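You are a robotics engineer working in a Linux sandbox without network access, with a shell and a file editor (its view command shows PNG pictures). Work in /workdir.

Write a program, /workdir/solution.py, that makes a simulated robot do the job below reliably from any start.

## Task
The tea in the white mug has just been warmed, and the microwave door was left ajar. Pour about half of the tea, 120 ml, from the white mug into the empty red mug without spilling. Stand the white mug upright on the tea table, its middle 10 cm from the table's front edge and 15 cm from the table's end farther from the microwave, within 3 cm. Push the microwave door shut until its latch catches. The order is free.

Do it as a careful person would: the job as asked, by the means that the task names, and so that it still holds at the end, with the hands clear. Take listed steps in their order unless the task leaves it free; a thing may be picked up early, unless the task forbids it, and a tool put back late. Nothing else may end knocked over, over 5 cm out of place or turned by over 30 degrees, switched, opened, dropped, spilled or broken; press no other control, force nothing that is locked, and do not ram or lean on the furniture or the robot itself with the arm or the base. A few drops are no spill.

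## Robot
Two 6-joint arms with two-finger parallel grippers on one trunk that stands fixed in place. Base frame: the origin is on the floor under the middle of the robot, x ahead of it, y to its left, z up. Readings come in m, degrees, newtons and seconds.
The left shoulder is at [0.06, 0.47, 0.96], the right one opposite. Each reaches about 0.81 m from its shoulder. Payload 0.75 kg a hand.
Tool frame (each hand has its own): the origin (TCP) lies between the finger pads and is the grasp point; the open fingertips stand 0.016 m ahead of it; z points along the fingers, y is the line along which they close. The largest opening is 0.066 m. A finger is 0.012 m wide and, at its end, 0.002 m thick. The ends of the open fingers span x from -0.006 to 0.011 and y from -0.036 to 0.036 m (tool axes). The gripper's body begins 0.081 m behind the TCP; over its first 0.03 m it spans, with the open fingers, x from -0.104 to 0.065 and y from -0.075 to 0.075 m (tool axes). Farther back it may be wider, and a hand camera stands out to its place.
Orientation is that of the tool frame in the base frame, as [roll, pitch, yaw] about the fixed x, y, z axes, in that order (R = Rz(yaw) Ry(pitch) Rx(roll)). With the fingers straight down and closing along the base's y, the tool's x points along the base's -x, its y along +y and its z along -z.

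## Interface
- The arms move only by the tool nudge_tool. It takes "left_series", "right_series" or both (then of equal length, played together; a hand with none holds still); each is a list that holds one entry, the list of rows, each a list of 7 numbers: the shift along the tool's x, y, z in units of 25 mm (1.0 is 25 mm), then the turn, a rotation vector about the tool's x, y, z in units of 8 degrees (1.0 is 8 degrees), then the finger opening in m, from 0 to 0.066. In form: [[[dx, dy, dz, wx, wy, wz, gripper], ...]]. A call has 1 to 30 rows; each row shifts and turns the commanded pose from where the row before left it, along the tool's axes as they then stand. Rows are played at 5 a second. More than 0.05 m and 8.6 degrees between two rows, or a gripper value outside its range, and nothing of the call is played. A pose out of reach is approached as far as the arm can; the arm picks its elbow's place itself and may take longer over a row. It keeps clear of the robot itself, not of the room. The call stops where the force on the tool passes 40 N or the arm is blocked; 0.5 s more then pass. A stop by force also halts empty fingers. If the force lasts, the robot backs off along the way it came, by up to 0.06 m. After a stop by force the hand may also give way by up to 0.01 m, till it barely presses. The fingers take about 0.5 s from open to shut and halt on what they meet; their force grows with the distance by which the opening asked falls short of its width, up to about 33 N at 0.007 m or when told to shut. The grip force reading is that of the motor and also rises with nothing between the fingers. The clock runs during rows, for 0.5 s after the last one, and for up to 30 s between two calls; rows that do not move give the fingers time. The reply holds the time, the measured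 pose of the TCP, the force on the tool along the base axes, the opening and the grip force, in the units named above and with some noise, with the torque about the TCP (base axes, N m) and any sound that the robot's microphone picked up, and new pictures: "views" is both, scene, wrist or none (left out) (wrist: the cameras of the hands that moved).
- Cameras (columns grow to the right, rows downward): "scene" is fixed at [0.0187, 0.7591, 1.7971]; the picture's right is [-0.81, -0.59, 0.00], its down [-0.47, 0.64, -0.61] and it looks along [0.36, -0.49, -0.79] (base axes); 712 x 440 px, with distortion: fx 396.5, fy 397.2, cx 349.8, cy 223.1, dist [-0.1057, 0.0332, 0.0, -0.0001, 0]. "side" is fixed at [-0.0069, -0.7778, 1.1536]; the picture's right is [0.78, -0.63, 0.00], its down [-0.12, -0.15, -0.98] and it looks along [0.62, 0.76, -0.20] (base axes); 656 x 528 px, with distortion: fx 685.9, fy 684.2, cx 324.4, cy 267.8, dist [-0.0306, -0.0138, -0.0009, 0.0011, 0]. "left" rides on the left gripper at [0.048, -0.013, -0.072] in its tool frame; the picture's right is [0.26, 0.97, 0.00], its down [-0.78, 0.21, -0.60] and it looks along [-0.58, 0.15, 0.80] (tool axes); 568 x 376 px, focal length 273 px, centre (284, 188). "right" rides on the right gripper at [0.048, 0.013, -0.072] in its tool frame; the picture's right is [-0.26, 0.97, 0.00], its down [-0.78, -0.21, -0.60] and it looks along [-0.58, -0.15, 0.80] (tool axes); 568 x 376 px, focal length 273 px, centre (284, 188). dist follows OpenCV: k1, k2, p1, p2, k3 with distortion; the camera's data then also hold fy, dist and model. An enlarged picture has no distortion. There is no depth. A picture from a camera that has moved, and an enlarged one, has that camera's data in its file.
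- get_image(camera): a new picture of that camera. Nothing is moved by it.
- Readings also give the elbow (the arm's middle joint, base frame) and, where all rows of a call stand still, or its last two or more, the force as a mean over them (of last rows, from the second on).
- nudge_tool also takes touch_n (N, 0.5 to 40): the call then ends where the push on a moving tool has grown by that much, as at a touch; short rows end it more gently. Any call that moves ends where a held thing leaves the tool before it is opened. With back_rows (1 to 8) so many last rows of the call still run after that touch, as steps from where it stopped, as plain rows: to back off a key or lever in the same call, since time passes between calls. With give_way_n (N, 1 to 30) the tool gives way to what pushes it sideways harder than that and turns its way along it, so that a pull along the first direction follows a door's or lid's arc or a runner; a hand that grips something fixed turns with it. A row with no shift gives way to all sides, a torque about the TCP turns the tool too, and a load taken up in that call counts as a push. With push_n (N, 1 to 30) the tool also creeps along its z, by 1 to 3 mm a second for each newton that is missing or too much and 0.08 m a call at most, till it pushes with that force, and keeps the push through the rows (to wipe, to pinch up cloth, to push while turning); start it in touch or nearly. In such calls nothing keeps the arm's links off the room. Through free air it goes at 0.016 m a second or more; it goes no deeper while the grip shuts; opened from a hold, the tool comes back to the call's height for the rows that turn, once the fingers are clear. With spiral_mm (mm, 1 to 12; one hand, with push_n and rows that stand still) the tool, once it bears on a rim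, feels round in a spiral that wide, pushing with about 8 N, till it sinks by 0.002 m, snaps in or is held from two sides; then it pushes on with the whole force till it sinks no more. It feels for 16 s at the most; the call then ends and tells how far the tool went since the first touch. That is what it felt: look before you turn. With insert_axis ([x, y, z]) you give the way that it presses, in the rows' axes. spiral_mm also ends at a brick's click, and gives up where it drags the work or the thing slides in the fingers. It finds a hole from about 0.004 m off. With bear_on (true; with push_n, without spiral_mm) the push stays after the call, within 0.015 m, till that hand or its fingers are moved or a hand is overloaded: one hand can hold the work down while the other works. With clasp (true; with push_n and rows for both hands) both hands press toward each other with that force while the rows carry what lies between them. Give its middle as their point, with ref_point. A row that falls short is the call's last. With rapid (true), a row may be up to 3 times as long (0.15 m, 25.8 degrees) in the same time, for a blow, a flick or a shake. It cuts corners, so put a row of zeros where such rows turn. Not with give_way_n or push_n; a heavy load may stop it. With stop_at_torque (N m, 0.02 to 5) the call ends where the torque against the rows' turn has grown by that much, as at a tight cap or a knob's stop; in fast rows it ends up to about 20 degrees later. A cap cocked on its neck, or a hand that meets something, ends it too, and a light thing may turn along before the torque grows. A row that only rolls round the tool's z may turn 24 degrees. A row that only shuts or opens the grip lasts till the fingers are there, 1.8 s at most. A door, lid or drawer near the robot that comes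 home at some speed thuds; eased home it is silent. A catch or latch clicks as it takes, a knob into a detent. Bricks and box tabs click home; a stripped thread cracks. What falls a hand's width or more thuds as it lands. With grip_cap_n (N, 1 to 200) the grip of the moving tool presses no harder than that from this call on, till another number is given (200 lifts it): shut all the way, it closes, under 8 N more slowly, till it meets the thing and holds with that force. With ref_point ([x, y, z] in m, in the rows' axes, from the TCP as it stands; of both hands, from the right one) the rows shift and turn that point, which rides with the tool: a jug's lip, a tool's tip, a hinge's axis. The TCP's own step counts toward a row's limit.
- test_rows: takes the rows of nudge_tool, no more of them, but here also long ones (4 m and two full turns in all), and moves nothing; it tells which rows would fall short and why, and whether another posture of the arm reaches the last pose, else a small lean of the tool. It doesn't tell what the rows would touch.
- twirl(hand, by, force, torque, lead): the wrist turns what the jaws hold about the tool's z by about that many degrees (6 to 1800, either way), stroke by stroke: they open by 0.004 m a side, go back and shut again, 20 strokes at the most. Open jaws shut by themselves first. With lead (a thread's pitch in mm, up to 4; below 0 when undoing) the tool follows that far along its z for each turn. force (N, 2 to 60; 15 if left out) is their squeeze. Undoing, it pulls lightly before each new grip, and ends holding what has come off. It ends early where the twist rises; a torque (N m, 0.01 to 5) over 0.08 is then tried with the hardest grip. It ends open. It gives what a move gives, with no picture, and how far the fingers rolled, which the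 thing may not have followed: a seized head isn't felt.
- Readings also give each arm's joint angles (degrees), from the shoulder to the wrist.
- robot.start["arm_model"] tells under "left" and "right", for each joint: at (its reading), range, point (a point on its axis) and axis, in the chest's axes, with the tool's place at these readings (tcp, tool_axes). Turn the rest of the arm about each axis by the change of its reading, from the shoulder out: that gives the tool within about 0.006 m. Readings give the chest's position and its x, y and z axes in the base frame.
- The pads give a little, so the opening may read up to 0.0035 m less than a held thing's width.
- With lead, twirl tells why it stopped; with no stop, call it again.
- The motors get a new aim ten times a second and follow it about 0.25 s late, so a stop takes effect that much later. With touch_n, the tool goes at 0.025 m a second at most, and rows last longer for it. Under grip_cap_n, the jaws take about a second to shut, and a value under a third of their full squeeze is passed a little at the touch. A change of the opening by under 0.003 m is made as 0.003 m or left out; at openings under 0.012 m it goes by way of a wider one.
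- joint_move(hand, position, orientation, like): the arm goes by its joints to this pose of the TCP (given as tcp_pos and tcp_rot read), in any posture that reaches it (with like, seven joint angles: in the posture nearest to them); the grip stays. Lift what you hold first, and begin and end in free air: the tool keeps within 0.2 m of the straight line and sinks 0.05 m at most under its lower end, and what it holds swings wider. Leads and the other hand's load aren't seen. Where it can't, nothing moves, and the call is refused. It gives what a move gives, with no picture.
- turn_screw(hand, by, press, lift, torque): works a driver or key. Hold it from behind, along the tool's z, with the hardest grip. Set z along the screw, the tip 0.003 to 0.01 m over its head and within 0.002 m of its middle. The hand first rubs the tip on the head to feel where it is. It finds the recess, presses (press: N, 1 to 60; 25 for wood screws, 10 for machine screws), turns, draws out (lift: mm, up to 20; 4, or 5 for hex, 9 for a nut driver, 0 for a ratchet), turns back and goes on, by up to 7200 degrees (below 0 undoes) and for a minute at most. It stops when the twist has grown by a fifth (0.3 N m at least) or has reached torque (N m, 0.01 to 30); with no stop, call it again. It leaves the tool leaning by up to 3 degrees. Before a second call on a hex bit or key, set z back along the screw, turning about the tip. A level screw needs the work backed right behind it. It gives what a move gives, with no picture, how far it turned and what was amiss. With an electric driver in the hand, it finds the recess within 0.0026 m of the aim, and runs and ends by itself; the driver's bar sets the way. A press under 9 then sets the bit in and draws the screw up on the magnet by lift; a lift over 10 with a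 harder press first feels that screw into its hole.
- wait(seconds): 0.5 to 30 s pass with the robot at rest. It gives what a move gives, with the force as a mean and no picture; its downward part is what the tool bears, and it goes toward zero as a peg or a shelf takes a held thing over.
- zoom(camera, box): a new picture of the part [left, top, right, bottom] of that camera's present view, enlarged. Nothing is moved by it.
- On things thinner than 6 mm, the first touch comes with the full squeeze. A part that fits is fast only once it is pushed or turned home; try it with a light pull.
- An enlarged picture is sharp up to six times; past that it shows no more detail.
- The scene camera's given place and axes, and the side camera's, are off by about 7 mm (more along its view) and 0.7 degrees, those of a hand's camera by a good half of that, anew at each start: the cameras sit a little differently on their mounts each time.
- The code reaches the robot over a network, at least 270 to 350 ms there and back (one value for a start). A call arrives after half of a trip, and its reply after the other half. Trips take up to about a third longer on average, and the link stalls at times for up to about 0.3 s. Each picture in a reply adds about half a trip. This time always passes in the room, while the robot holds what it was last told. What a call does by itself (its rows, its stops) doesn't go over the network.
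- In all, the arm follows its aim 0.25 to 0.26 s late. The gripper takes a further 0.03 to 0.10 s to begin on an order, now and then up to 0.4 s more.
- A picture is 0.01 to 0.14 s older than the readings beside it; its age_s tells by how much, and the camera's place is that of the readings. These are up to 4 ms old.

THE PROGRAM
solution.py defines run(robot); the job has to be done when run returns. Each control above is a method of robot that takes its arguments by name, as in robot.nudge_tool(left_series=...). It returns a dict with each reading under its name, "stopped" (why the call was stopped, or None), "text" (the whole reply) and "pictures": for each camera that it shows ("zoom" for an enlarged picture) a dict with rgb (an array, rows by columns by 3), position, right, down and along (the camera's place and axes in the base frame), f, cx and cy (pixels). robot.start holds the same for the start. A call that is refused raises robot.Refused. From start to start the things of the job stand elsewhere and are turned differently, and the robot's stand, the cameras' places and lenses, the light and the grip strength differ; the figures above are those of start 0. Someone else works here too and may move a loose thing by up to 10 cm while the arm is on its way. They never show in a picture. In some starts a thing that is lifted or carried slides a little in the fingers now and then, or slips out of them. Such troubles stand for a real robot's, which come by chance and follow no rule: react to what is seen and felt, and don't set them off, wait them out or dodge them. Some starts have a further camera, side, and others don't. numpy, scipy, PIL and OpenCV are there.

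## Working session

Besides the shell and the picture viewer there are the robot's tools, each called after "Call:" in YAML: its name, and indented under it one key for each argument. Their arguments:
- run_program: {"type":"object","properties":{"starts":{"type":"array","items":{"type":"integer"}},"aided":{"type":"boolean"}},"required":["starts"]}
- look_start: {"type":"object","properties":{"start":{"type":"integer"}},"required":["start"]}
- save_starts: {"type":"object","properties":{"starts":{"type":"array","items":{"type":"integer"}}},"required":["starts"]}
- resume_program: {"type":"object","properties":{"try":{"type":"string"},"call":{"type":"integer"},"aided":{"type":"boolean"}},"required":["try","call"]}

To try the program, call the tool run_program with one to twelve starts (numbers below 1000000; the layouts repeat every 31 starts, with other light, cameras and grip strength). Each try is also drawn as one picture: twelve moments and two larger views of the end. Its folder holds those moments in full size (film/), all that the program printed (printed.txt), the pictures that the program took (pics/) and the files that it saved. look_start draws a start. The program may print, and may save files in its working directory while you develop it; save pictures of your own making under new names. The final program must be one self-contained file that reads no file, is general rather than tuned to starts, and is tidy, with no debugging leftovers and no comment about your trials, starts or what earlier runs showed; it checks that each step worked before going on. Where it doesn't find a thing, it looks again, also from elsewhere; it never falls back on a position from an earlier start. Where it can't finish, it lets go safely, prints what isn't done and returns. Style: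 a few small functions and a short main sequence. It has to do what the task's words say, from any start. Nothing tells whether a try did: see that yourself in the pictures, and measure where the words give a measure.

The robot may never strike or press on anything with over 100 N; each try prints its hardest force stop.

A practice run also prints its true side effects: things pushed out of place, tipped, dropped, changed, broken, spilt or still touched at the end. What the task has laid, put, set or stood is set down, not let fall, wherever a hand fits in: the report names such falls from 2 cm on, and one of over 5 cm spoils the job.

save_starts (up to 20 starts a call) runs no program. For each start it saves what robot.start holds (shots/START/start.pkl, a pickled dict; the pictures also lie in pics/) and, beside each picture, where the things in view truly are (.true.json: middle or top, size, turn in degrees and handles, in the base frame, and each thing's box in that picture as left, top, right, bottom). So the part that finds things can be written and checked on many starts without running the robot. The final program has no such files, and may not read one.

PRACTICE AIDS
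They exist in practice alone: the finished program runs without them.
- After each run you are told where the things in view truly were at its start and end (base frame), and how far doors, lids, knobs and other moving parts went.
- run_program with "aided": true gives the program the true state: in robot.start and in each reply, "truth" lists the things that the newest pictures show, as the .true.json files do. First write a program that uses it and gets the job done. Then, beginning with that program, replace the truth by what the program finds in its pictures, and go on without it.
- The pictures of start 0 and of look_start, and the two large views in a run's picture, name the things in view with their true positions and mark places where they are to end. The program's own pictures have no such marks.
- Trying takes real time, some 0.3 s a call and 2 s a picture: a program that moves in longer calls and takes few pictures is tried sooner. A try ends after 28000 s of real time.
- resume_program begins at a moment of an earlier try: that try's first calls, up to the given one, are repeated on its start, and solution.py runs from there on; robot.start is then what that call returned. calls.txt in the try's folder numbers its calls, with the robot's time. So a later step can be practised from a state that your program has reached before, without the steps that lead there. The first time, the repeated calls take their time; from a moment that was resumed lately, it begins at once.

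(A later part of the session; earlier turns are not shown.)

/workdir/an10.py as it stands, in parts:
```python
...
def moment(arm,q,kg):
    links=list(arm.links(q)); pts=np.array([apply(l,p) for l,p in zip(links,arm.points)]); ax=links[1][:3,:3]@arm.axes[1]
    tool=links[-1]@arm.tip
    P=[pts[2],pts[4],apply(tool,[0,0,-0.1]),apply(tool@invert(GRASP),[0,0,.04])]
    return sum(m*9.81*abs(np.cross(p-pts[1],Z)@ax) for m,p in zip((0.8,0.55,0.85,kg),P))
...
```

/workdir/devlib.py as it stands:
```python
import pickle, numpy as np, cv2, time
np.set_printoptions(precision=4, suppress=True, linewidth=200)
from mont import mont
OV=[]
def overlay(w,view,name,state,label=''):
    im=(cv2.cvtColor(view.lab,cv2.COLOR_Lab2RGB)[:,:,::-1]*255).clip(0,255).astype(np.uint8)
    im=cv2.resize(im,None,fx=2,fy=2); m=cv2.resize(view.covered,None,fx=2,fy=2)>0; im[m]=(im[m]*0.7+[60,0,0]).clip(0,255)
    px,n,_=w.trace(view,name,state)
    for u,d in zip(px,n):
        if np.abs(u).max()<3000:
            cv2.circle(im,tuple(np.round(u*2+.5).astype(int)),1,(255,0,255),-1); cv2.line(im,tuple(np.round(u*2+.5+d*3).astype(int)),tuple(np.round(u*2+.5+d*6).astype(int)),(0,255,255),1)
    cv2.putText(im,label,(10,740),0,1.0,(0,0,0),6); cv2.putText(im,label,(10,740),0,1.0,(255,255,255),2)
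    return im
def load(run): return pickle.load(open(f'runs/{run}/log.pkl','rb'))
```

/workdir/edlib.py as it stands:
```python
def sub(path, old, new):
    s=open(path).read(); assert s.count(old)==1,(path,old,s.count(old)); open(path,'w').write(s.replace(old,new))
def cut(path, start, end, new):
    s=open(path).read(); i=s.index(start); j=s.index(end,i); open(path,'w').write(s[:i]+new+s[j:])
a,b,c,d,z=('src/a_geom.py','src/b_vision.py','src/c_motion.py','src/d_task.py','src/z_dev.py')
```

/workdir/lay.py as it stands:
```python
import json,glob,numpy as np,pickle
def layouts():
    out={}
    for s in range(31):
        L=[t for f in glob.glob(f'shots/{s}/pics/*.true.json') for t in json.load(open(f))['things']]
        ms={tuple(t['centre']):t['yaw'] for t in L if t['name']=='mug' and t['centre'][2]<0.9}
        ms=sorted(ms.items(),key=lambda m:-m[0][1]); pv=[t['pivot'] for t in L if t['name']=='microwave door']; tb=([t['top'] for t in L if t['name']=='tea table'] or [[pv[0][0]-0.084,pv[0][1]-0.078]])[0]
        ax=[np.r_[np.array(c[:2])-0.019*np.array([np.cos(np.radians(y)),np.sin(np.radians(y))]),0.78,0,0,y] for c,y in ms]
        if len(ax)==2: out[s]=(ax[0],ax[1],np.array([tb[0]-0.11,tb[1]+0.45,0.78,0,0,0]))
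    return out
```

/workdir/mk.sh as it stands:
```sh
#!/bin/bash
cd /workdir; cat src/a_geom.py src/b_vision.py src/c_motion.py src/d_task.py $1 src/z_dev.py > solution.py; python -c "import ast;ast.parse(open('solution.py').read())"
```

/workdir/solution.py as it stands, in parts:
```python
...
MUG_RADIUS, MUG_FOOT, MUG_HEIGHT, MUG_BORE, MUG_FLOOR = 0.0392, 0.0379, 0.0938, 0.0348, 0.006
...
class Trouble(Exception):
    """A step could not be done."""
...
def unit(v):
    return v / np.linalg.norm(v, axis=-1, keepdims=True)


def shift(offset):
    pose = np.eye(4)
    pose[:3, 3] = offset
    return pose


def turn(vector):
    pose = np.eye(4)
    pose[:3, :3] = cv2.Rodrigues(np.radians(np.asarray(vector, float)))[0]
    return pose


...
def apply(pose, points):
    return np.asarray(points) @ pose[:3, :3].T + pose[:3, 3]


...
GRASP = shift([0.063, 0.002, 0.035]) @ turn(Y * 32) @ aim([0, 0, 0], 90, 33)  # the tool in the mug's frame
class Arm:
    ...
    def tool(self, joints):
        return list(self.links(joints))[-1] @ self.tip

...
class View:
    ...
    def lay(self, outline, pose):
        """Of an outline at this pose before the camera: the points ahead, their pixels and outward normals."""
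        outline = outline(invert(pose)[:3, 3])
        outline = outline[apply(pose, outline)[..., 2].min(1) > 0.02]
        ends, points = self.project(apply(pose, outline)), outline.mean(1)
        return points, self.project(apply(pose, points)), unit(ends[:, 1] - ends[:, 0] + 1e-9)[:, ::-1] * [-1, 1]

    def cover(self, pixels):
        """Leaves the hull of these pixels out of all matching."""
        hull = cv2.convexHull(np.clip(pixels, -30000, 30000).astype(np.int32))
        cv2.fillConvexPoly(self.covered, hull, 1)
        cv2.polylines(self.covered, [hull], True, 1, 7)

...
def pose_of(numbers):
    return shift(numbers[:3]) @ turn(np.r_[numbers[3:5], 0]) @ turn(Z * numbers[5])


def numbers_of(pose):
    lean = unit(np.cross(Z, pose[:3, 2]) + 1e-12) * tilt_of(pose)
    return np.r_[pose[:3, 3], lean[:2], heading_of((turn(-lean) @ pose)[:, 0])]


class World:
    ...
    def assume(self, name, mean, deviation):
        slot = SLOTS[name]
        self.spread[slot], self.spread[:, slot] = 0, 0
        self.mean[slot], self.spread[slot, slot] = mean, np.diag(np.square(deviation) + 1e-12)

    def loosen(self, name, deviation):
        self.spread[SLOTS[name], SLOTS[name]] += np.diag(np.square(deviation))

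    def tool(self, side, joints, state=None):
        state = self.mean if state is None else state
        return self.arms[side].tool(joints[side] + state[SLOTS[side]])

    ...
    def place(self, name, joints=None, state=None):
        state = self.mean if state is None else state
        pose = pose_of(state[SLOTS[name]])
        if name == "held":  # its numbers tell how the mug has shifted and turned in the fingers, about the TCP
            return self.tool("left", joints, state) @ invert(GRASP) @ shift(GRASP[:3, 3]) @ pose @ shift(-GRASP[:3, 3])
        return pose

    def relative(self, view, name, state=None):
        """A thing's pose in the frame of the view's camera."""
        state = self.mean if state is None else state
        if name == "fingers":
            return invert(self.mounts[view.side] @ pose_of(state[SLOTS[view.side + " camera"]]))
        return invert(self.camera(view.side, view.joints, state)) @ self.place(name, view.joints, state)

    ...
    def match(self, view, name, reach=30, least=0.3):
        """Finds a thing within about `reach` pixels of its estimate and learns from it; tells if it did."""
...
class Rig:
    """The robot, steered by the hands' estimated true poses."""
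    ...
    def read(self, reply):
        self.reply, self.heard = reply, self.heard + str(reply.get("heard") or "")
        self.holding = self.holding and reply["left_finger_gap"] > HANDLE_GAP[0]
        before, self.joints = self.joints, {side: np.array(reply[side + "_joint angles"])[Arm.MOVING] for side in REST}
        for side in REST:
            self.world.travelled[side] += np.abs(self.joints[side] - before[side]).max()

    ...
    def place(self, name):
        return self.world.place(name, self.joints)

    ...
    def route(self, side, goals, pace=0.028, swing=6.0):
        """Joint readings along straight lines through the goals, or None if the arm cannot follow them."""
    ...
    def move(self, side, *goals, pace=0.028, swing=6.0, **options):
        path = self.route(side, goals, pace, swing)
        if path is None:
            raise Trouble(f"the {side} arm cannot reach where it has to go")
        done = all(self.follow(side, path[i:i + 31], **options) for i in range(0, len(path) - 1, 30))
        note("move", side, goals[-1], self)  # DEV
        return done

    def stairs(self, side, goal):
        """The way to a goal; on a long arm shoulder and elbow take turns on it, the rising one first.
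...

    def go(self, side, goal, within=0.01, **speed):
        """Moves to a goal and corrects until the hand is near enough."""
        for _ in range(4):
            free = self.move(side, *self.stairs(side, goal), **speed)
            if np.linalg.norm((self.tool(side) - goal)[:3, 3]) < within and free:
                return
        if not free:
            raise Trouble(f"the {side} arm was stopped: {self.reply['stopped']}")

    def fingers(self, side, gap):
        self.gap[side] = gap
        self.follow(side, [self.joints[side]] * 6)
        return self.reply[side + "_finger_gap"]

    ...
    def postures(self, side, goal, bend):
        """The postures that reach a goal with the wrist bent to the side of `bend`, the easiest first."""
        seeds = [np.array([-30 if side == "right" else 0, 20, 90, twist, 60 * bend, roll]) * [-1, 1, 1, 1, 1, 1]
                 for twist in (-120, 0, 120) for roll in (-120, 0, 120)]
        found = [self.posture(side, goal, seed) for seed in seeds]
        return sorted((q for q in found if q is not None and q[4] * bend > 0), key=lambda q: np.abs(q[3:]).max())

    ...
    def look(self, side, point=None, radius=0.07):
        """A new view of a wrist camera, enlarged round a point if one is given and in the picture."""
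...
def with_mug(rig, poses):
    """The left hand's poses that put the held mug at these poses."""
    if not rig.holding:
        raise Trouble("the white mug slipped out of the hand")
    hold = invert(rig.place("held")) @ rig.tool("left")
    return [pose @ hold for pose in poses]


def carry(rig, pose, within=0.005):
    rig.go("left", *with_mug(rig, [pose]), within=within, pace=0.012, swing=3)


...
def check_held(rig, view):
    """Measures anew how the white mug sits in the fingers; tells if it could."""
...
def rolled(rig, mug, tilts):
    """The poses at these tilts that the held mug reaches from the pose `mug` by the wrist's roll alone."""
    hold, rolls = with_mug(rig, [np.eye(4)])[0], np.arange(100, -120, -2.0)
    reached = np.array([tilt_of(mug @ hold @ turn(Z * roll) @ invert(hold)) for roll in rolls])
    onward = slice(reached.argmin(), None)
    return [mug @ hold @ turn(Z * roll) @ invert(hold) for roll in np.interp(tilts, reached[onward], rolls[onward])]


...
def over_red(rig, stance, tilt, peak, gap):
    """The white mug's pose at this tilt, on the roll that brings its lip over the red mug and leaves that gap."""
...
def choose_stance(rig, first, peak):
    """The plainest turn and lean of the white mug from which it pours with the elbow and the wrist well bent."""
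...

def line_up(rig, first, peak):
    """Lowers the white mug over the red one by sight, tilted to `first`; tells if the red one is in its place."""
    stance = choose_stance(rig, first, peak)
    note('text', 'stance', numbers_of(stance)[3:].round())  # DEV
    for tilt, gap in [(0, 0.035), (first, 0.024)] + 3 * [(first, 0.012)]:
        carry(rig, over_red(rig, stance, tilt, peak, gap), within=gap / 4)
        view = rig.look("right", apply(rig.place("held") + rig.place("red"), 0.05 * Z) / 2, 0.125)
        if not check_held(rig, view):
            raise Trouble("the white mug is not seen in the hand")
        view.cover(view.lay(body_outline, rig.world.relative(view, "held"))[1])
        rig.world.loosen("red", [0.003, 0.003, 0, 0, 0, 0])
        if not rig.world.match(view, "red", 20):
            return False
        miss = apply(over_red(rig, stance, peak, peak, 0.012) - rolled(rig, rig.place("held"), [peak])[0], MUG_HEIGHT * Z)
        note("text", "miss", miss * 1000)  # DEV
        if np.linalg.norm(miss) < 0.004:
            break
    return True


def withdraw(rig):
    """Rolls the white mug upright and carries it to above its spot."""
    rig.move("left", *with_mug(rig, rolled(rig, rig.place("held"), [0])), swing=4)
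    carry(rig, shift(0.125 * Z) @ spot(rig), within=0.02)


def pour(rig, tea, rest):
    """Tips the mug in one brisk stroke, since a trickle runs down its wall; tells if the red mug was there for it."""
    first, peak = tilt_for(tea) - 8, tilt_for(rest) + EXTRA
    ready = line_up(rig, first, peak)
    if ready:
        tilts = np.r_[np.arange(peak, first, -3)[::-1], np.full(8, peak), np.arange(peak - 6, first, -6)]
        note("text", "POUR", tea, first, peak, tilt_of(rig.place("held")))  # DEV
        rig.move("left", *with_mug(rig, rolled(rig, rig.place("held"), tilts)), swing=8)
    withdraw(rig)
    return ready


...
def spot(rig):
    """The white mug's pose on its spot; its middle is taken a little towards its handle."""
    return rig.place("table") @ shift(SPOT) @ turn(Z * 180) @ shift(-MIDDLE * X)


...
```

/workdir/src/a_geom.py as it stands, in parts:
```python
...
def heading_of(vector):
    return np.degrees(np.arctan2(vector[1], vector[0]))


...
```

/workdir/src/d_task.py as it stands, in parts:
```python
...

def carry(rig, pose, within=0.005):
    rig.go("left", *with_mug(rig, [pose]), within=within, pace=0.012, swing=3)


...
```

View /workdir/start0/pics/000_scene.png

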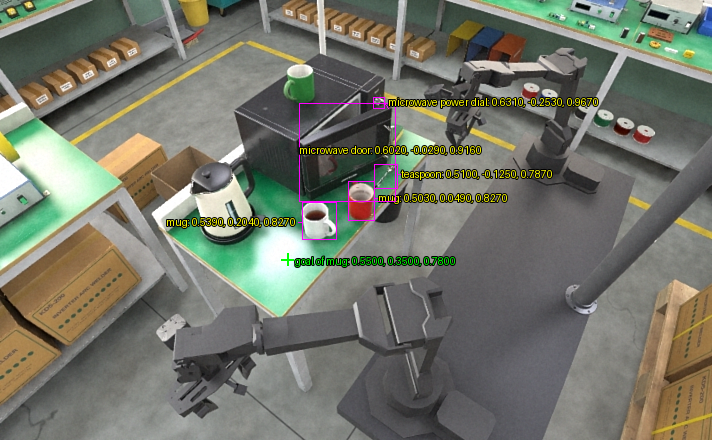

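```bash
cd /workdir && ./mk.sh && python -c "
from lay import *
np.set_printoptions(precision=3,suppress=True)
for s,(W,R,T) in layouts().items(): print(s,W[[0,1,5]],R[[0,1,5]],T[:2], round(float(np.hypot(R[0]-.06,R[1]-.47)),3))
"; ls runs/012_start36 | head -50; ls runs/012_start36/film
```

```text
0 [   0.558    0.204 -180.   ] [  0.488   0.06  -36.   ] [0.45 0.5 ] 0.592
1 [   0.517    0.325 -180.   ] [  0.55    0.107 -75.   ] [0.45 0.5 ] 0.61
2 [   0.539    0.268 -180.   ] [ 0.545  0.079 46.   ] [0.45 0.45] 0.623
3 [  0.545   0.192 180.   ] [  0.486   0.03  -14.   ] [0.45 0.5 ] 0.612
4 [   0.52    0.23 -180.  ] [  0.498   0.067 -21.   ] [0.45 0.5 ] 0.596
5 [  0.566   0.023 180.   ] [   0.514   -0.112 -173.   ] [0.45 0.4 ] 0.738
6 [  0.566   0.238 180.   ] [  0.572   0.138 -98.   ] [0.45 0.5 ] 0.61
7 [  0.553   0.212 180.   ] [  0.496  -0.043 -23.   ] [0.45 0.4 ] 0.673
8 [   0.551    0.165 -180.   ] [   0.544    0.063 -168.   ] [0.45 0.5 ] 0.632
9 [  0.567   0.394 180.   ] [   0.582    0.154 -153.   ] [0.5 0.5] 0.61
10 [   0.576    0.288 -180.   ] [ 0.524  0.104 59.   ] [0.45 0.45] 0.591
11 [   0.614    0.126 -180.   ] [   0.587    0.022 -110.   ] [0.5 0.5] 0.692
12 [  0.606   0.265 180.   ] [  0.597   0.106 103.   ] [0.5 0.5] 0.649
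13 [   0.559    0.207 -180.   ] [ 0.504  0.07  -6.   ] [0.45 0.45] 0.598
14 [  0.53    0.217 180.   ] [ 0.553  0.057 25.   ] [0.45 0.45] 0.643
15 [  0.55    0.229 180.   ] [ 0.503  0.095 28.   ] [0.45 0.45] 0.581
16 [  0.529   0.275 180.   ] [ 0.516  0.124 93.   ] [0.45 0.5 ] 0.572
17 [  0.571   0.245 180.   ] [ 0.564 -0.009 64.   ] [0.45 0.4 ] 0.695
18 [  0.55    0.285 180.   ] [ 0.577  0.111 43.   ] [0.45 0.45] 0.629
19 [  0.531   0.262 180.   ] [ 0.505  0.079 98.   ] [0.45 0.5 ] 0.592
20 [  0.545   0.019 180.   ] [   0.525   -0.095 -139.   ] [0.45 0.4 ] 0.732
21 [  0.54    0.255 180.   ] [   0.568    0.04  -141.   ] [0.45 0.45] 0.665
22 [  0.539   0.154 180.   ] [  0.526   0.019 -66.   ] [0.45 0.45] 0.648
23 [  0.526   0.18  180.   ] [   0.55     0.028 -154.   ] [0.45 0.5 ] 0.66
24 [  0.563   0.215 180.   ] [   0.561    0.094 -103.   ] [0.45 0.45] 0.627
25 [  0.619   0.262 180.   ] [   0.621    0.086 -101.   ] [0.5 0.5] 0.68
26 [  0.543   0.22  180.   ] [  0.552   0.079 -76.   ] [0.45 0.45] 0.628
27 [  0.565   0.204 180.   ] [  0.521   0.11  180.   ] [0.45 0.5 ] 0.585
28 [   0.526    0.215 -180.   ] [   0.538   -0.022 -102.   ] [0.45 0.45] 0.686
29 [  0.565   0.218 180.   ] [ 0.512  0.045 15.   ] [0.45 0.5 ] 0.62
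30 [   0.542    0.248 -180.   ] [  0.486   0.024 -60.   ] [0.45 0.5 ] 0.617
calls.txt
film
film.png
log.pkl
notes.txt
ov000.jpg
ov001.jpg
ov002.jpg
ov003.jpg
ov004.jpg
ov005.jpg
ov006.jpg
ov007.jpg
ov008.jpg
ov009.jpg
ov010.jpg
ov011.jpg
ov012.jpg
ov013.jpg
ov014.jpg
ov015.jpg
ov016.jpg
ov017.jpg
ov018.jpg
ov019.jpg
ov020.jpg
ov021.jpg
ov022.jpg
ov023.jpg
ov024.jpg
ov025.jpg
pics
printed.txt
solution.py
00_0s.png
01_12s.png
02_22s.png
03_34s.png
04_49s.png
05_63s.png
06_74s.png
07_86s.png
08_96s.png
09_107s.png
10_120s.png
11_134s.png
```

```bash
cd /workdir && for s in 36 51 48; do echo == $s; sed -n '/ gap /,/Traceback/p' runs/012_start$s/notes.txt | cut -c1-215 | sed 's/  */ /g' | head -34; done
```

```text
== 36
[50] gap 0.0091 33.6
[51] mv l t 88.2 [0.505 0.01 0.831] err [ 0.3 1.7 -8.8] [0.5 1.3 0.5] q [ 35. 46. 86. -74. -32. 17.] F [13.1, -9.0, -17.8] 0.0091 
[52] mv l t 91.1 [0.504 0.011 0.941] err [-0.5 -0.1 0.5] [ 0.3 -0.5 0.1] q [ 34. 35. 82. -102. -37. 40.] F [1.5, -2.9, -14.4] 0.0087 
[52] stance [-20. 1. 176.]
[53] mv l t 95.8 [ 0.428 -0.152 0.999] err [-6. -1.5 3.5] [ 0.3 -0.2 -0.5] q [ 50. 45. 64. -76. -32. 27.] F [-14.0, 18.0, -0.2] 0.0091 
[54] match 20 held 0.85 0.75 [ 0.4938 -0.1516 0.9672 -20.6644 -1.3995 -178.0235] [-0.001 -0.0074 0.0001 3.7772 -4.5249 15.4731]
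[54] match 21 red 0.77 0.74 [ 0.5144 -0.1136 0.78 0. 0. -0.1745] 
[54] miss [ 6.1363 -17.3205 -23.1397]
[54] stairs [ 50. 45. 64. -76. -32. 27.] [ 49. 51. 53. -87. -38. 69.] True
[55] mv l t 100.8 [ 0.429 -0.162 0.992] err [-0.9 0.7 -0.5] [-0.2 0.1 0. ] q [ 49. 51. 54. -86. -38. 68.] F [-3.6, 2.6, 1.0] 0.0084 
[56] match 22 held 1.00 0.80 [ 0.4681 -0.1654 0.9293 -23.8065 28.7808 -174.5725] [-0.0006 -0.0081 0.0011 4.2348 -4.9109 14.1971]
[56] match 23 red 0.45 0.93 [ 0.5152 -0.1131 0.78 0. 0. -0.1745] 
[56] miss [ -0.0587 -0.0412 -14.7886]
[57] mv l t 103 [ 0.43 -0.163 0.977] err [-3.9 -0.9 -5.6] [ 0.3 0.8 -0.2] q [ 50. 52. 56. -84. -36. 65.] F [2.5, -1.9, 0.0] 0.0084 
[58] mv l t 104.1 [ 0.43 -0.163 0.977] err [-1.3 0.2 -4.7] [0.3 0.9 0.1] q [ 50. 52. 55. -84. -36. 65.] F [3.7, -4.3, -3.7] 0.0084 
[59] mv l t 105.1 [ 0.43 -0.163 0.977] err [-0.4 1. -5.9] [0.7 0.3 0. ] q [ 50. 52. 55. -85. -36. 65.] F [-7.5, 7.6, -7.1] 0.0084 
[60] mv l t 106.3 [ 0.43 -0.163 0.977] err [1.2 0.1 1.9] [-0.1 -0.4 -0.1] q [ 50. 52. 54. -85. -36. 65.] F [-6.0, 6.5, -8.8] 0.0084 
[61] match 24 held 1.00 0.80 [ 0.4722 -0.1656 0.9169 -23.8245 27.0667 -173.4784] [-0.0008 -0.0084 0.0011 4.1501 -4.5038 14.1699]
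[61] match 25 red 0.39 0.94 [ 0.5155 -0.113 0.78 0. 0. -0.1745] 
[61] miss [-1.0647 -0.3748 -1.4849]
[61] POUR 203.5 36.57 69.86 36.03
[62] mv l t 113.1 [ 0.431 -0.162 0.979] err [ 0.4 -1.7 9. ] [-1. -0.4 -0.2] q [ 50. 52. 53. -85. -37. 70.] F [4.0, -3.8, -4.0] 0.0084 
[63] mv l t 116 [ 0.432 -0.164 0.988] err [0.3 0. 1.4] [-0.1 0.1 0.1] q [ 50. 52. 53. -85. -37. 34.] F [9.5, -11.0, -4.8] 0.0084 
[63] stairs [ 50. 52. 53. -85. -37. 34.] [ 9. 22. 104. -106. -61. 19.] True
[64] mv l t 118 [0.497 0.23 0.938] err [ -56.6 -387.4 51.6] [-19.4 0.1 -4.2] q [ 48. 52. 52. -90. -37. 40.] F [-6.7, 10.0, -1.2] 0.0084 stopped in row 6 (left hand): the force on the tool passed its limit
[64] stairs [ 48. 52. 52. -90. -37. 40.] [ 9. 22. 104. -106. -61. 19.] True
[65] mv l t 120 [0.497 0.23 0.938] err [ -55.8 -385.7 49.6] [-18.1 1.9 -3.9] q [ 48. 52. 51. -93. -38. 45.] F [-2.2, 3.8, -0.2] 0.0084 stopped in row 5 (left hand): the force on the tool passed its limit 
[65] stairs [ 48. 52. 51. -93. -38. 45.] [ 9. 22. 104. -106. -61. 19.] True
[66] mv l t 122 [0.497 0.23 0.938] err [ -51.8 -382.3 51.2] [-16.9 3.4 -3.4] q [ 48. 52. 50. -97. -38. 50.] F [4.7, -4.7, 0.1] 0.0084 stopped in row 5 (left hand): the force on the tool passed its limit a
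[66] stairs [ 48. 52. 50. -97. -38. 50.] [ 9. 22. 104. -106. -61. 19.] True
[67] mv l t 124 [0.497 0.23 0.938] err [ -45.5 -375.2 47.7] [-15.1 5.5 -2.7] q [ 47. 52. 50. -101. -40. 55.] F [-0.9, 2.3, 0.2] 0.0084 stopped in row 6 (left hand): the force on the tool passed its l
[67] Traceback (most recent call last):
== 51
[48] gap 0.0088 32.6
[49] mv l t 83.7 [0.481 0.006 0.828] err [ 0.1 -0.6 -2.2] [0.1 0.8 0.1] q [ 40. 43. 93. -70. -34. 9.] F [10.6, -9.9, -17.1] 0.0086 
[50] mv l t 86.5 [0.482 0.008 0.94 ] err [ 1. 2.9 -1.5] [0.5 0.1 0.3] q [ 38. 31. 90. -101. -38. 35.] F [-0.2, -2.1, -14.5] 0.0086 
[50] stance [-20. 1. 176.]
[51] mv l t 90.6 [ 0.439 -0.13 0.999] err [-3.9 1.4 0.1] [ 0.2 0.2 -0.6] q [ 50. 42. 70. -78. -39. 23.] F [-12.6, 16.3, -1.2] 0.0083 
[52] match 20 held 0.77 0.82 [ 0.5074 -0.1262 0.9706 -19.2343 -1.8909 179.5272] [-0.0012 -0.0077 0.0038 2.0097 -4.1519 12.7994]
[52] match 21 red 0.81 0.73 [ 0.5251 -0.0913 0.78 0. 0. -0.2318] 
[52] miss [ -1.0289 -19.8503 -23.858 ]
[53] mv l t 94.4 [ 0.436 -0.14 0.989] err [-0.6 -1.6 -0.3] [ 0. -0.1 -0.2] q [ 50. 47. 63. -83. -43. 59.] F [-15.7, 17.8, -1.0] 0.0083 
[54] match 22 held 1.00 0.77 [ 0.4759 -0.1457 0.9315 -25.0606 28.1989 -175.9191] [ 0.0005 -0.0095 0.0039 3.2737 -4.4242 11.3331]
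[54] match 23 red 0.49 0.83 [ 0.5258 -0.0908 0.78 0. 0. -0.2318] 
[54] miss [ 1.8985 1.3579 -15.0911]
[55] mv l t 96.3 [ 0.44 -0.143 0.976] err [-1.5 -1.4 0.6] [-0.4 0.1 -0.2] q [ 51. 48. 63. -82. -41. 57.] F [0.3, 2.0, 0.1] 0.0083 
[56] match 24 held 1.00 0.78 [ 0.4795 -0.1465 0.9166 -24.8982 27.1479 -174.1743] [-0.0002 -0.01 0.0038 3.2922 -4.2575 11.3338]
[56] match 25 red 0.41 0.91 [ 0.526 -0.0907 0.78 0. 0. -0.2318] 
[56] miss [0.9243 1.7815 0.3421]
[56] POUR 203.5 36.57 69.86 36.8
[57] mv l t 102.9 [ 0.438 -0.144 0.976] err [ 0.6 -0.2 -2.1] [0.3 0.1 0.1] q [ 51. 48. 63. -82. -41. 62.] F [-9.3, 11.0, -0.1] 0.0083 
[58] mv l t 105.8 [ 0.439 -0.144 0.974] err [ 0.6 -0.7 1.9] [-0.2 0. 0. ] q [ 51. 48. 62. -82. -41. 26.] F [-9.7, 12.2, 0.6] 0.0083 
[58] stairs [ 51. 48. 62. -82. -41. 26.] [ 11. 20. 110. -106. -62. 16.] True
[59] mv l t 108 [0.493 0.233 0.936] err [ -38.8 -363.5 33.5] [-16.7 0.2 -5.1] q [ 49. 48. 61. -90. -42. 34.] F [0.2, 2.1, -0.5] 0.0083 stopped in row 7 (left hand): the force on the tool passed its limit a
[59] stairs [ 49. 48. 61. -90. -42. 34.] [ 11. 20. 110. -106. -62. 16.] True
[60] mv l t 110.2 [0.493 0.233 0.936] err [ -27.6 -351.6 31.6] [-14.2 2.8 -4.4] q [ 47. 48. 60. -97. -43. 42.] F [-5.7, 7.4, -2.6] 0.0083 stopped in row 7 (left hand): the force on the tool passed its limi
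[60] stairs [ 47. 48. 60. -97. -43. 42.] [ 11. 20. 110. -106. -62. 16.] True
[61] mv l t 112.2 [0.493 0.233 0.936] err [ -23.6 -346.7 32.8] [-12.7 4.5 -4. ] q [ 46. 48. 59. -101. -44. 48.] F [6.6, -4.6, -0.6] 0.0083 stopped in row 5 (left hand): the force on the tool passed it
[61] stairs [ 46. 48. 59. -101. -44. 48.] [ 11. 20. 110. -106. -62. 16.] True
[62] mv l t 114.4 [0.493 0.233 0.936] err [ -15.6 -337.1 32.5] [-10.8 6.5 -3.4] q [ 45. 48. 58. -106. -45. 54.] F [-4.4, 6.2, -1.3] 0.0083 stopped in row 7 (left hand): the force on the tool passed it
[62] Traceback (most recent call last):
== 48
[37] gap 0.0082 24.1
[38] mv l t 70.5 [0.51 0.241 0.832] err [ 1.2 -0.4 -4.1] [0.2 0.7 0.2] q [ 10. 37. 107. -89. -49. 4.] F [13.8, -1.3, -16.9] 0.0082 
[39] mv l t 73.4 [0.508 0.242 0.943] err [-1.3 0.4 0.1] [0.4 0.1 0.2] q [ 9. 23. 103. -107. -55. 21.] F [-0.2, -1.6, -15.6] 0.0082 
[39] stance [-10. 1. 176.]
[40] mv l t 80 [ 0.478 -0.052 1.002] err [-2.9 -0.3 3.2] [ 0.2 0.3 -0.3] q [ 42. 38. 70. -100. -37. 42.] F [-18.0, 17.4, -3.3] 0.0078 
[41] match 20 held 0.75 0.73 [ 0.5329 -0.0491 0.9783 -9.8547 -4.113 -175.5175] [ 0.0052 -0.0014 0.0033 1.5161 -0.6925 17.4916]
[41] match 21 red 0.75 0.77 [ 0.561 -0.0063 0.78 0. 0. -0.2676] 
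[41] miss [ 11.3594 -9.9836 -34.9541]
[42] mv l t 84.5 [ 0.475 -0.053 0.986] err [ 0.5 -0.5 -0.6] [ 0.2 -0.3 -0.1] q [ 39. 45. 61. -105. -49. 84.] F [-22.4, 16.4, -3.9] 0.0076 
[43] match 22 held 1.00 0.78 [ 0.4999 -0.0478 0.9207 -14.1449 35.1623 -168.4252] [ 0.0043 -0.0053 0.0013 2.9851 -1.5931 17.1004]
[43] match 23 red 0.54 0.82 [ 0.5611 -0.0072 0.78 0. 0. -0.2676] 
[43] miss [ 5.1948 -1.8959 -7.6204]
[44] mv l t 86.7 [ 0.48 -0.06 0.977] err [-0. -1.4 0.1] [ 0.1 0.1 -0. ] q [ 40. 47. 59. -107. -47. 85.] F [-14.4, 12.2, -1.0] 0.0076 
[45] match 24 held 1.00 0.78 [ 0.5085 -0.0517 0.9134 -14.156 33.1796 -167.6623] [ 0.0041 -0.0066 0.0013 3.1689 -0.8061 16.5076]
[45] match 25 red 0.43 0.84 [ 0.5611 -0.0071 0.78 0. 0. -0.2676] 
[45] miss [0.4138 0.5672 0.3027]
[45] POUR 203.5 36.57 69.86 36.03
[46] mv l t 93.3 [ 0.48 -0.062 0.977] err [ 0.5 -1.5 0.5] [-0.3 0.2 0.2] q [ 40. 47. 58. -106. -47. 90.] F [-3.3, 2.6, -0.7] 0.0073 
[47] mv l t 96.7 [ 0.48 -0.063 0.977] err [ 1.5 -0.2 0.6] [-0. -0.5 0.2] q [ 40. 47. 58. -106. -46. 45.] F [-4.9, 4.4, -0.9] 0.0073 
[47] stairs [ 40. 47. 58. -106. -46. 45.] [ 9. 26. 97. -115. -63. 24.] True
[48] mv l t 99 [0.497 0.237 0.938] err [ -4.7 -282.3 36.8] [-7.7 1.5 -3.8] q [ 38. 47. 57. -111. -50. 51.] F [-1.5, 1.2, -0.2] 0.0073 stopped in row 8 (left hand): the force on the tool passed its limi
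[48] stairs [ 38. 47. 57. -111. -50. 51.] [ 9. 26. 97. -115. -63. 24.] True
[49] mv l t 101.2 [0.497 0.237 0.938] err [ 3. -266.6 34.5] [-5.6 4.5 -3.1] q [ 36. 47. 56. -114. -52. 56.] F [-6.4, 5.7, -1.3] 0.0073 stopped in row 6 (left hand): the force on the tool passed its l
[49] stairs [ 36. 47. 56. -114. -52. 56.] [ 9. 26. 97. -115. -63. 24.] True
[50] mv l t 103.3 [0.497 0.237 0.938] err [ 8.7 -251. 32.6] [-3. 7.3 -2.4] q [ 34. 46. 56. -118. -55. 61.] F [9.1, -5.2, 1.7] 0.0073 stopped in row 6 (left hand): the force on the tool passed its li
[50] stairs [ 34. 46. 56. -118. -55. 61.] [ 9. 26. 97. -115. -63. 24.] True
[51] mv l t 105.4 [0.497 0.237 0.938] err [ 12.1 -237.7 35.9] [-1.2 9.8 -2. ] q [ 33. 46. 55. -121. -58. 65.] F [-7.2, 5.2, -1.5] 0.0073 stopped in row 6 (left hand): the force on the tool passed its l
[51] Traceback (most recent call last):
```

```bash
cd /workdir && cat > ed.py <<'EOF'
from edlib import *
cut(c,'    def go(self, side, goal','    def fingers(','''    def overhung(self, side, pose):
        """Whether a hand at this pose holds its load too far out for the shoulder to lift it."""
        return self.holding and side == "left" and np.hypot(*(pose[:3, 3] - self.world.arms[side].points[1])[:2]) > 0.65

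    def bearable(self, side, goal):
        """The goal, moved outwards as far as spares an overhung shoulder from rising."""
        outward = unit((goal[:3, 3] - self.world.arms[side].points[1]) * [1, 1, 0])
        while self.overhung(side, goal) and self.overhung(side, self.tool(side)):
            posture = self.posture(side, goal, self.joints[side])
            if posture is None or posture[1] >= self.joints[side][1]:
                break
            goal = shift(0.001 * outward) @ goal
        return goal

    def go(self, side, goal, within=0.01, **speed):
        """Moves to a goal and corrects until the hand is near enough."""
        for _ in range(4):
            target = self.bearable(side, goal)
            free = self.move(side, *self.stairs(side, target), **speed)
            if np.linalg.norm((self.tool(side) - target)[:3, 3]) < within and free:
                return
        if not free:
            raise Trouble(f"the {side} arm was stopped: {self.reply['stopped']}")

''')
cut(d,'def line_up(','def pour(','''def line_up(rig, first, peak):
    """Lowers the white mug over the red one by sight, tilted to `first`; tells if it got there."""
    stance = choose_stance(rig, first, peak)
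    note('text', 'stance', numbers_of(stance)[3:].round())  # DEV
    for tilt, gap, short in [(0, 0.035, 0.02), (first, 0.024, 0.005)] + 3 * [(first, 0.012, 0)]:
        carry(rig, shift(short * Y) @ over_red(rig, stance, tilt, peak, gap), within=gap / 4)
        view = rig.look("right", apply(rig.place("held") + rig.place("red"), 0.055 * Z) / 2, 0.135)
        if not check_held(rig, view):
            raise Trouble("the white mug is not seen in the hand")
        view.cover(view.lay(body_outline, rig.world.relative(view, "held"))[1])
        rig.world.loosen("red", [0.003, 0.003, 0, 0, 0, 0])
        if not rig.world.match(view, "red", 20, 0.12):
            return False
        miss = apply(over_red(rig, stance, peak, peak, 0.012) - rolled(rig, rig.place("held"), [peak])[0], MUG_HEIGHT * Z)
        note("text", "miss", miss * 1000)  # DEV
        if np.linalg.norm(miss) < 0.004:
            break
    return np.linalg.norm(miss) < 0.012


def withdraw(rig):
    """Rolls the white mug upright and carries it to above its spot; from far out the wrist first swings it in."""
    rig.move("left", *with_mug(rig, rolled(rig, rig.place("held"), [0])), swing=4)
    pose = rig.tool("left")
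    if rig.overhung("left", pose):
        wrist = apply(pose, rig.world.arms["left"].wrist)
        rig.move("left", *(shift(wrist) @ turn(Z * angle) @ shift(-wrist) @ pose for angle in range(-4, -60, -4)))
    carry(rig, shift(0.125 * Z) @ spot(rig), within=0.02)


''')
EOF
python ed.py && ./mk.sh && cat > t19.py <<'EOF'
from devlib import *
from lay import layouts
from an10 import moment
exec(open('solution.py').read().split('# ---------------- development')[0])
def note(*a): pass
class R: start=pickle.load(open('shots/0/start.pkl','rb'))
rig=Rig(R); w=rig.world; rig.holding=True; arm=w.arms['left']
for s,(W,Rd,T) in layouts().items():
  for d in ((0,0),(0,-.06)):
    if np.hypot(Rd[0]-.06,Rd[1]-.47)<.64: continue
    w.assume('table',T,np.zeros(6)); w.assume('red',Rd+np.r_[d,0,0,0,0],np.zeros(6)); w.assume('held',[0,-.007,0,2,-4,12],np.zeros(6))
    rig.joints['left']=rig.postures('left',shift(.125*Z)@pose_of(W)@GRASP,-1)[0]
    st=choose_stance(rig,36,70); p=rig.route('left',with_mug(rig,[over_red(rig,st,0,70,.012)]))
    if p is None: print(s,d,'no route'); continue
    rig.joints['left']=q=p[-1]; pose=rig.tool('left'); o='%2d r %.3f G %.1f %.1f e %.0f'%(s,np.hypot(pose[0,3]-.06,pose[1,3]-.47),moment(arm,q,.55),moment(arm,q,.43),q[2])
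    wrist=apply(pose,arm.wrist); p=rig.route('left',[shift(wrist) @ turn(Z * angle) @ shift(-wrist) @ pose for angle in range(-4, -60, -4)])
    if p is None: print(o,'no swing'); continue
    rig.joints['left']=q=p[-1]; o+=' | swung G %.1f %.1f'%(moment(arm,q,.55),moment(arm,q,.43))+str(q.round())+str(rig.place('held')[:3,3].round(2))
    p=rig.route('left',rig.stairs('left',with_mug(rig,[shift(.125*Z)@spot(rig)])[0]),.012,3)
    print(o, len(p) if p else None, max(moment(arm,q,.43) for q in p).round(1) if p else '')
EOF
python t19.py
```

```text
 5 r 0.741 G 14.7 13.8 e 57 | swung G 13.4 12.7[ 53.  52.  57. -95. -78.  30.][ 0.3  -0.17  0.95] 77 12.7
5 (0, -0.06) no route
 7 r 0.667 G 13.2 12.4 e 76 | swung G 11.7 11.0[  48.   38.   76. -108.  -86.   25.][ 0.29 -0.08  0.95] 53 11.0
 7 r 0.710 G 14.2 13.3 e 65 | swung G 12.7 12.0[ 51.  47.  65. -98. -87.  25.][ 0.27 -0.13  0.95] 65 12.0
11 r 0.684 G 13.7 12.8 e 68 | swung G 12.1 11.5[  38.   42.   68. -109.  -88.   28.][ 0.38 -0.04  0.95] 52 11.5
11 r 0.722 G 14.5 13.6 e 59 | swung G 12.9 12.2[ 42.  50.  59. -98. -88.  28.][ 0.37 -0.1   0.95] 59 12.2
12 r 0.625 G 12.8 12.0 e 72 | swung G 11.1 10.5[  29.   36.   72. -124.  -99.   22.][0.41 0.06 0.95] 36 10.5
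12 r 0.659 G 13.4 12.6 e 68 | swung G 11.7 11.1[  33.   42.   68. -114. -100.   23.][0.39 0.01 0.95] 45 11.1
14 r 0.630 G 12.7 11.9 e 76 | swung G 11.1 10.5[  37.   34.   76. -121.  -92.   24.][0.36 0.01 0.95] 44 10.5
14 r 0.667 G 13.4 12.6 e 71 | swung G 11.8 11.1[  40.   40.   71. -111.  -93.   25.][ 0.34 -0.04  0.95] 57 11.1
17 r 0.692 G 13.8 12.9 e 67 | swung G 12.3 11.6[  43.   42.   67. -107.  -85.   29.][ 0.36 -0.08  0.95] 54 11.6
17 r 0.732 G 14.6 13.7 e 57 | swung G 13.2 12.4[ 46.  51.  57. -97. -85.  30.][ 0.34 -0.13  0.95] 75 12.4
20 r 0.732 G 14.5 13.6 e 60 | swung G 13.2 12.4[ 51.  50.  60. -95. -80.  29.][ 0.31 -0.16  0.95] 76 12.4
20 (0, -0.06) no route
21 r 0.652 G 13.2 12.4 e 68 | swung G 11.7 11.0[  37.   38.   68. -121.  -94.   28.][ 0.38 -0.01  0.95] 50 11.0
21 r 0.682 G 13.7 12.9 e 68 | swung G 12.0 11.4[  40.   46.   68. -103.  -97.   22.][ 0.34 -0.05  0.95] 62 11.4
22 r 0.642 G 12.8 12.0 e 75 | swung G 11.3 10.7[  42.   34.   75. -119.  -88.   27.][ 0.34 -0.03  0.95] 53 10.7
22 r 0.682 G 13.6 12.8 e 68 | swung G 12.1 11.4[  45.   42.   68. -109.  -89.   27.][ 0.32 -0.08  0.95] 64 11.4
23 r 0.650 G 13.1 12.3 e 71 | swung G 11.6 10.9[  39.   37.   71. -120.  -91.   28.][ 0.36 -0.02  0.95] 58 10.9
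23 r 0.681 G 13.7 12.8 e 71 | swung G 12.0 11.3[  42.   44.   71. -102.  -95.   21.][ 0.32 -0.06  0.95] 59 11.3
25 r 0.648 G 13.3 12.5 e 68 no swing
25 r 0.696 G 14.0 13.1 e 65 | swung G 12.3 11.7[  35.   47.   65. -101.  -95.   24.][ 0.4  -0.04  0.95] 50 11.7
28 r 0.674 G 13.5 12.6 e 70 | swung G 11.9 11.2[  43.   41.   70. -110.  -91.   26.][ 0.33 -0.06  0.95] 59 11.2
28 r 0.729 G 14.5 13.6 e 60 | swung G 13.1 12.4[ 49.  50.  60. -96. -82.  28.][ 0.32 -0.14  0.95] 77 12.4
```

```bash
cd /workdir && cat > ed.py <<'EOF'
from edlib import *
cut(d,'def withdraw(','def pour(','''def withdraw(rig):
    """Rolls the white mug upright and carries it to above its spot; from far out the wrist first swings it in."""
    rig.move("left", *with_mug(rig, rolled(rig, rig.place("held"), [0])), swing=4)
    arm, pose = rig.world.arms["left"], rig.tool("left")
    if rig.overhung("left", pose):
        wrist = apply(pose, arm.wrist)
        angles = np.linspace(0, heading_of(wrist - arm.points[1]) - 100 - heading_of(pose[:, 2]), 16)
        rig.move("left", *(shift(wrist) @ turn(Z * angle) @ shift(-wrist) @ pose for angle in angles))
    carry(rig, shift(0.125 * Z) @ spot(rig), within=0.02)


''')
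sub('t19.py',"for angle in range(-4, -60, -4)])","for angle in np.linspace(0, heading_of(wrist - arm.points[1]) - 100 - heading_of(pose[:, 2]), 16)])")
EOF
python ed.py && ./mk.sh && python t19.py
```

```text
 5 r 0.741 G 14.7 13.8 e 57 | swung G 12.7 12.1[  53.   52.   57. -101.  -97.   28.][ 0.23 -0.13  0.95] 76 12.1
5 (0, -0.06) no route
 7 r 0.667 G 13.2 12.4 e 76 | swung G 11.5 10.8[  48.   38.   76. -111.  -92.   23.][ 0.27 -0.07  0.95] 53 10.8
 7 r 0.710 G 14.2 13.3 e 65 | swung G 12.3 11.7[  51.   47.   65. -101.  -96.   24.][ 0.24 -0.11  0.95] 65 11.7
11 r 0.684 G 13.7 12.8 e 68 | swung G 12.0 11.3[  38.   42.   68. -110.  -93.   26.][ 0.37 -0.04  0.95] 51 11.3
11 r 0.722 G 14.5 13.6 e 59 | swung G 12.6 12.0[  42.   50.   59. -101.  -97.   27.][ 0.34 -0.08  0.95] 59 12.0
12 r 0.625 G 12.8 12.0 e 72 | swung G 11.5 10.9[  29.   36.   72. -120.  -90.   28.][0.44 0.04 0.95] 36 10.9
12 r 0.659 G 13.4 12.6 e 68 | swung G 11.9 11.3[  33.   42.   68. -110.  -93.   26.][ 0.41 -0.01  0.95] 44 11.3
14 r 0.630 G 12.7 11.9 e 76 | swung G 11.2 10.6[  37.   34.   76. -120.  -89.   26.][0.37 0.   0.95] 44 10.6
14 r 0.667 G 13.4 12.6 e 71 | swung G 11.8 11.2[  40.   40.   71. -110.  -92.   25.][ 0.35 -0.04  0.95] 57 11.2
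17 r 0.692 G 13.8 12.9 e 67 | swung G 12.0 11.4[  43.   42.   67. -110.  -93.   26.][ 0.33 -0.06  0.95] 54 11.4
17 r 0.732 G 14.6 13.7 e 57 | swung G 12.7 12.1[  46.   51.   57. -101.  -97.   28.][ 0.3  -0.1   0.95] 72 12.1
20 r 0.732 G 14.5 13.6 e 60 | swung G 12.6 11.9[  51.   50.   60. -101.  -96.   26.][ 0.25 -0.12  0.95] 72 11.9
20 (0, -0.06) no route
21 r 0.652 G 13.2 12.4 e 68 | swung G 11.8 11.1[  37.   38.   68. -120.  -91.   29.][ 0.39 -0.01  0.95] 50 11.1
21 r 0.682 G 13.7 12.9 e 68 | swung G 12.1 11.5[  40.   46.   68. -102.  -96.   22.][ 0.35 -0.05  0.95] 62 11.5
22 r 0.642 G 12.8 12.0 e 75 | swung G 11.3 10.7[  42.   34.   75. -120.  -89.   27.][ 0.33 -0.03  0.95] 53 10.7
22 r 0.682 G 13.6 12.8 e 68 | swung G 11.9 11.3[  45.   42.   68. -110.  -93.   26.][ 0.3  -0.07  0.95] 63 11.3
23 r 0.650 G 13.1 12.3 e 71 | swung G 11.6 11.0[  39.   37.   71. -120.  -90.   28.][ 0.36 -0.02  0.95] 58 11.0
23 r 0.681 G 13.7 12.8 e 71 | swung G 12.0 11.3[  42.   44.   71. -102.  -95.   21.][ 0.32 -0.06  0.95] 59 11.3
25 r 0.648 G 13.3 12.5 e 68 | swung G 12.0 11.3[  28.   42.   68. -110.  -93.   26.][0.45 0.03 0.95] 41 11.3
25 r 0.696 G 14.0 13.1 e 65 | swung G 12.3 11.6[  35.   47.   65. -102.  -96.   24.][ 0.4  -0.03  0.95] 50 11.6
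28 r 0.674 G 13.5 12.6 e 70 | swung G 11.8 11.2[  43.   41.   70. -110.  -92.   25.][ 0.32 -0.06  0.95] 59 11.2
28 r 0.729 G 14.5 13.6 e 60 | swung G 12.6 11.9[  49.   50.   60. -101.  -96.   26.][ 0.27 -0.11  0.95] 75 11.9
```

```bash
cd /workdir && cat > ed.py <<'EOF'
from edlib import *
cut(c,'    def overhung(self','    def fingers(','''    def overhung(self, side, pose):
        """Whether a hand at this pose is so far out that the shoulder may be too weak to lift its load."""
        return np.hypot(*(pose[:3, 3] - self.world.arms[side].points[1])[:2]) > 0.62

    def bearable(self, side, goal):
        """The goal, moved outwards as far as spares an overhung shoulder from rising."""
        outward = unit((goal[:3, 3] - self.world.arms[side].points[1]) * [1, 1, 0])
        while self.overhung(side, goal) and self.overhung(side, self.tool(side)):
            posture = self.posture(side, goal, self.joints[side])
            if posture is None or posture[1] >= self.joints[side][1]:
                break
            goal = shift(0.001 * outward) @ goal
        return goal

    def go(self, side, goal, within=0.01, sparing=False, **speed):
        """Moves to a goal and corrects until the hand is near enough."""
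        for _ in range(4):
            target = self.bearable(side, goal) if sparing else goal
            free = self.move(side, *self.stairs(side, target), **speed)
            if np.linalg.norm((self.tool(side) - target)[:3, 3]) < within and free:
                return
        if not free:
            raise Trouble(f"the {side} arm was stopped: {self.reply['stopped']}")

''')
sub(d,'''def carry(rig, pose, within=0.005):
    rig.go("left", *with_mug(rig, [pose]), within=within, pace=0.012, swing=3)''','''def carry(rig, pose, within=0.005, sparing=False):
    rig.go("left", *with_mug(rig, [pose]), within, sparing, pace=0.012, swing=3)''')
sub(d,'peak, gap), within=gap / 4)','peak, gap), within=gap / 4, sparing=True)')
EOF
python ed.py && ./mk.sh
```

```text
(no output)
```

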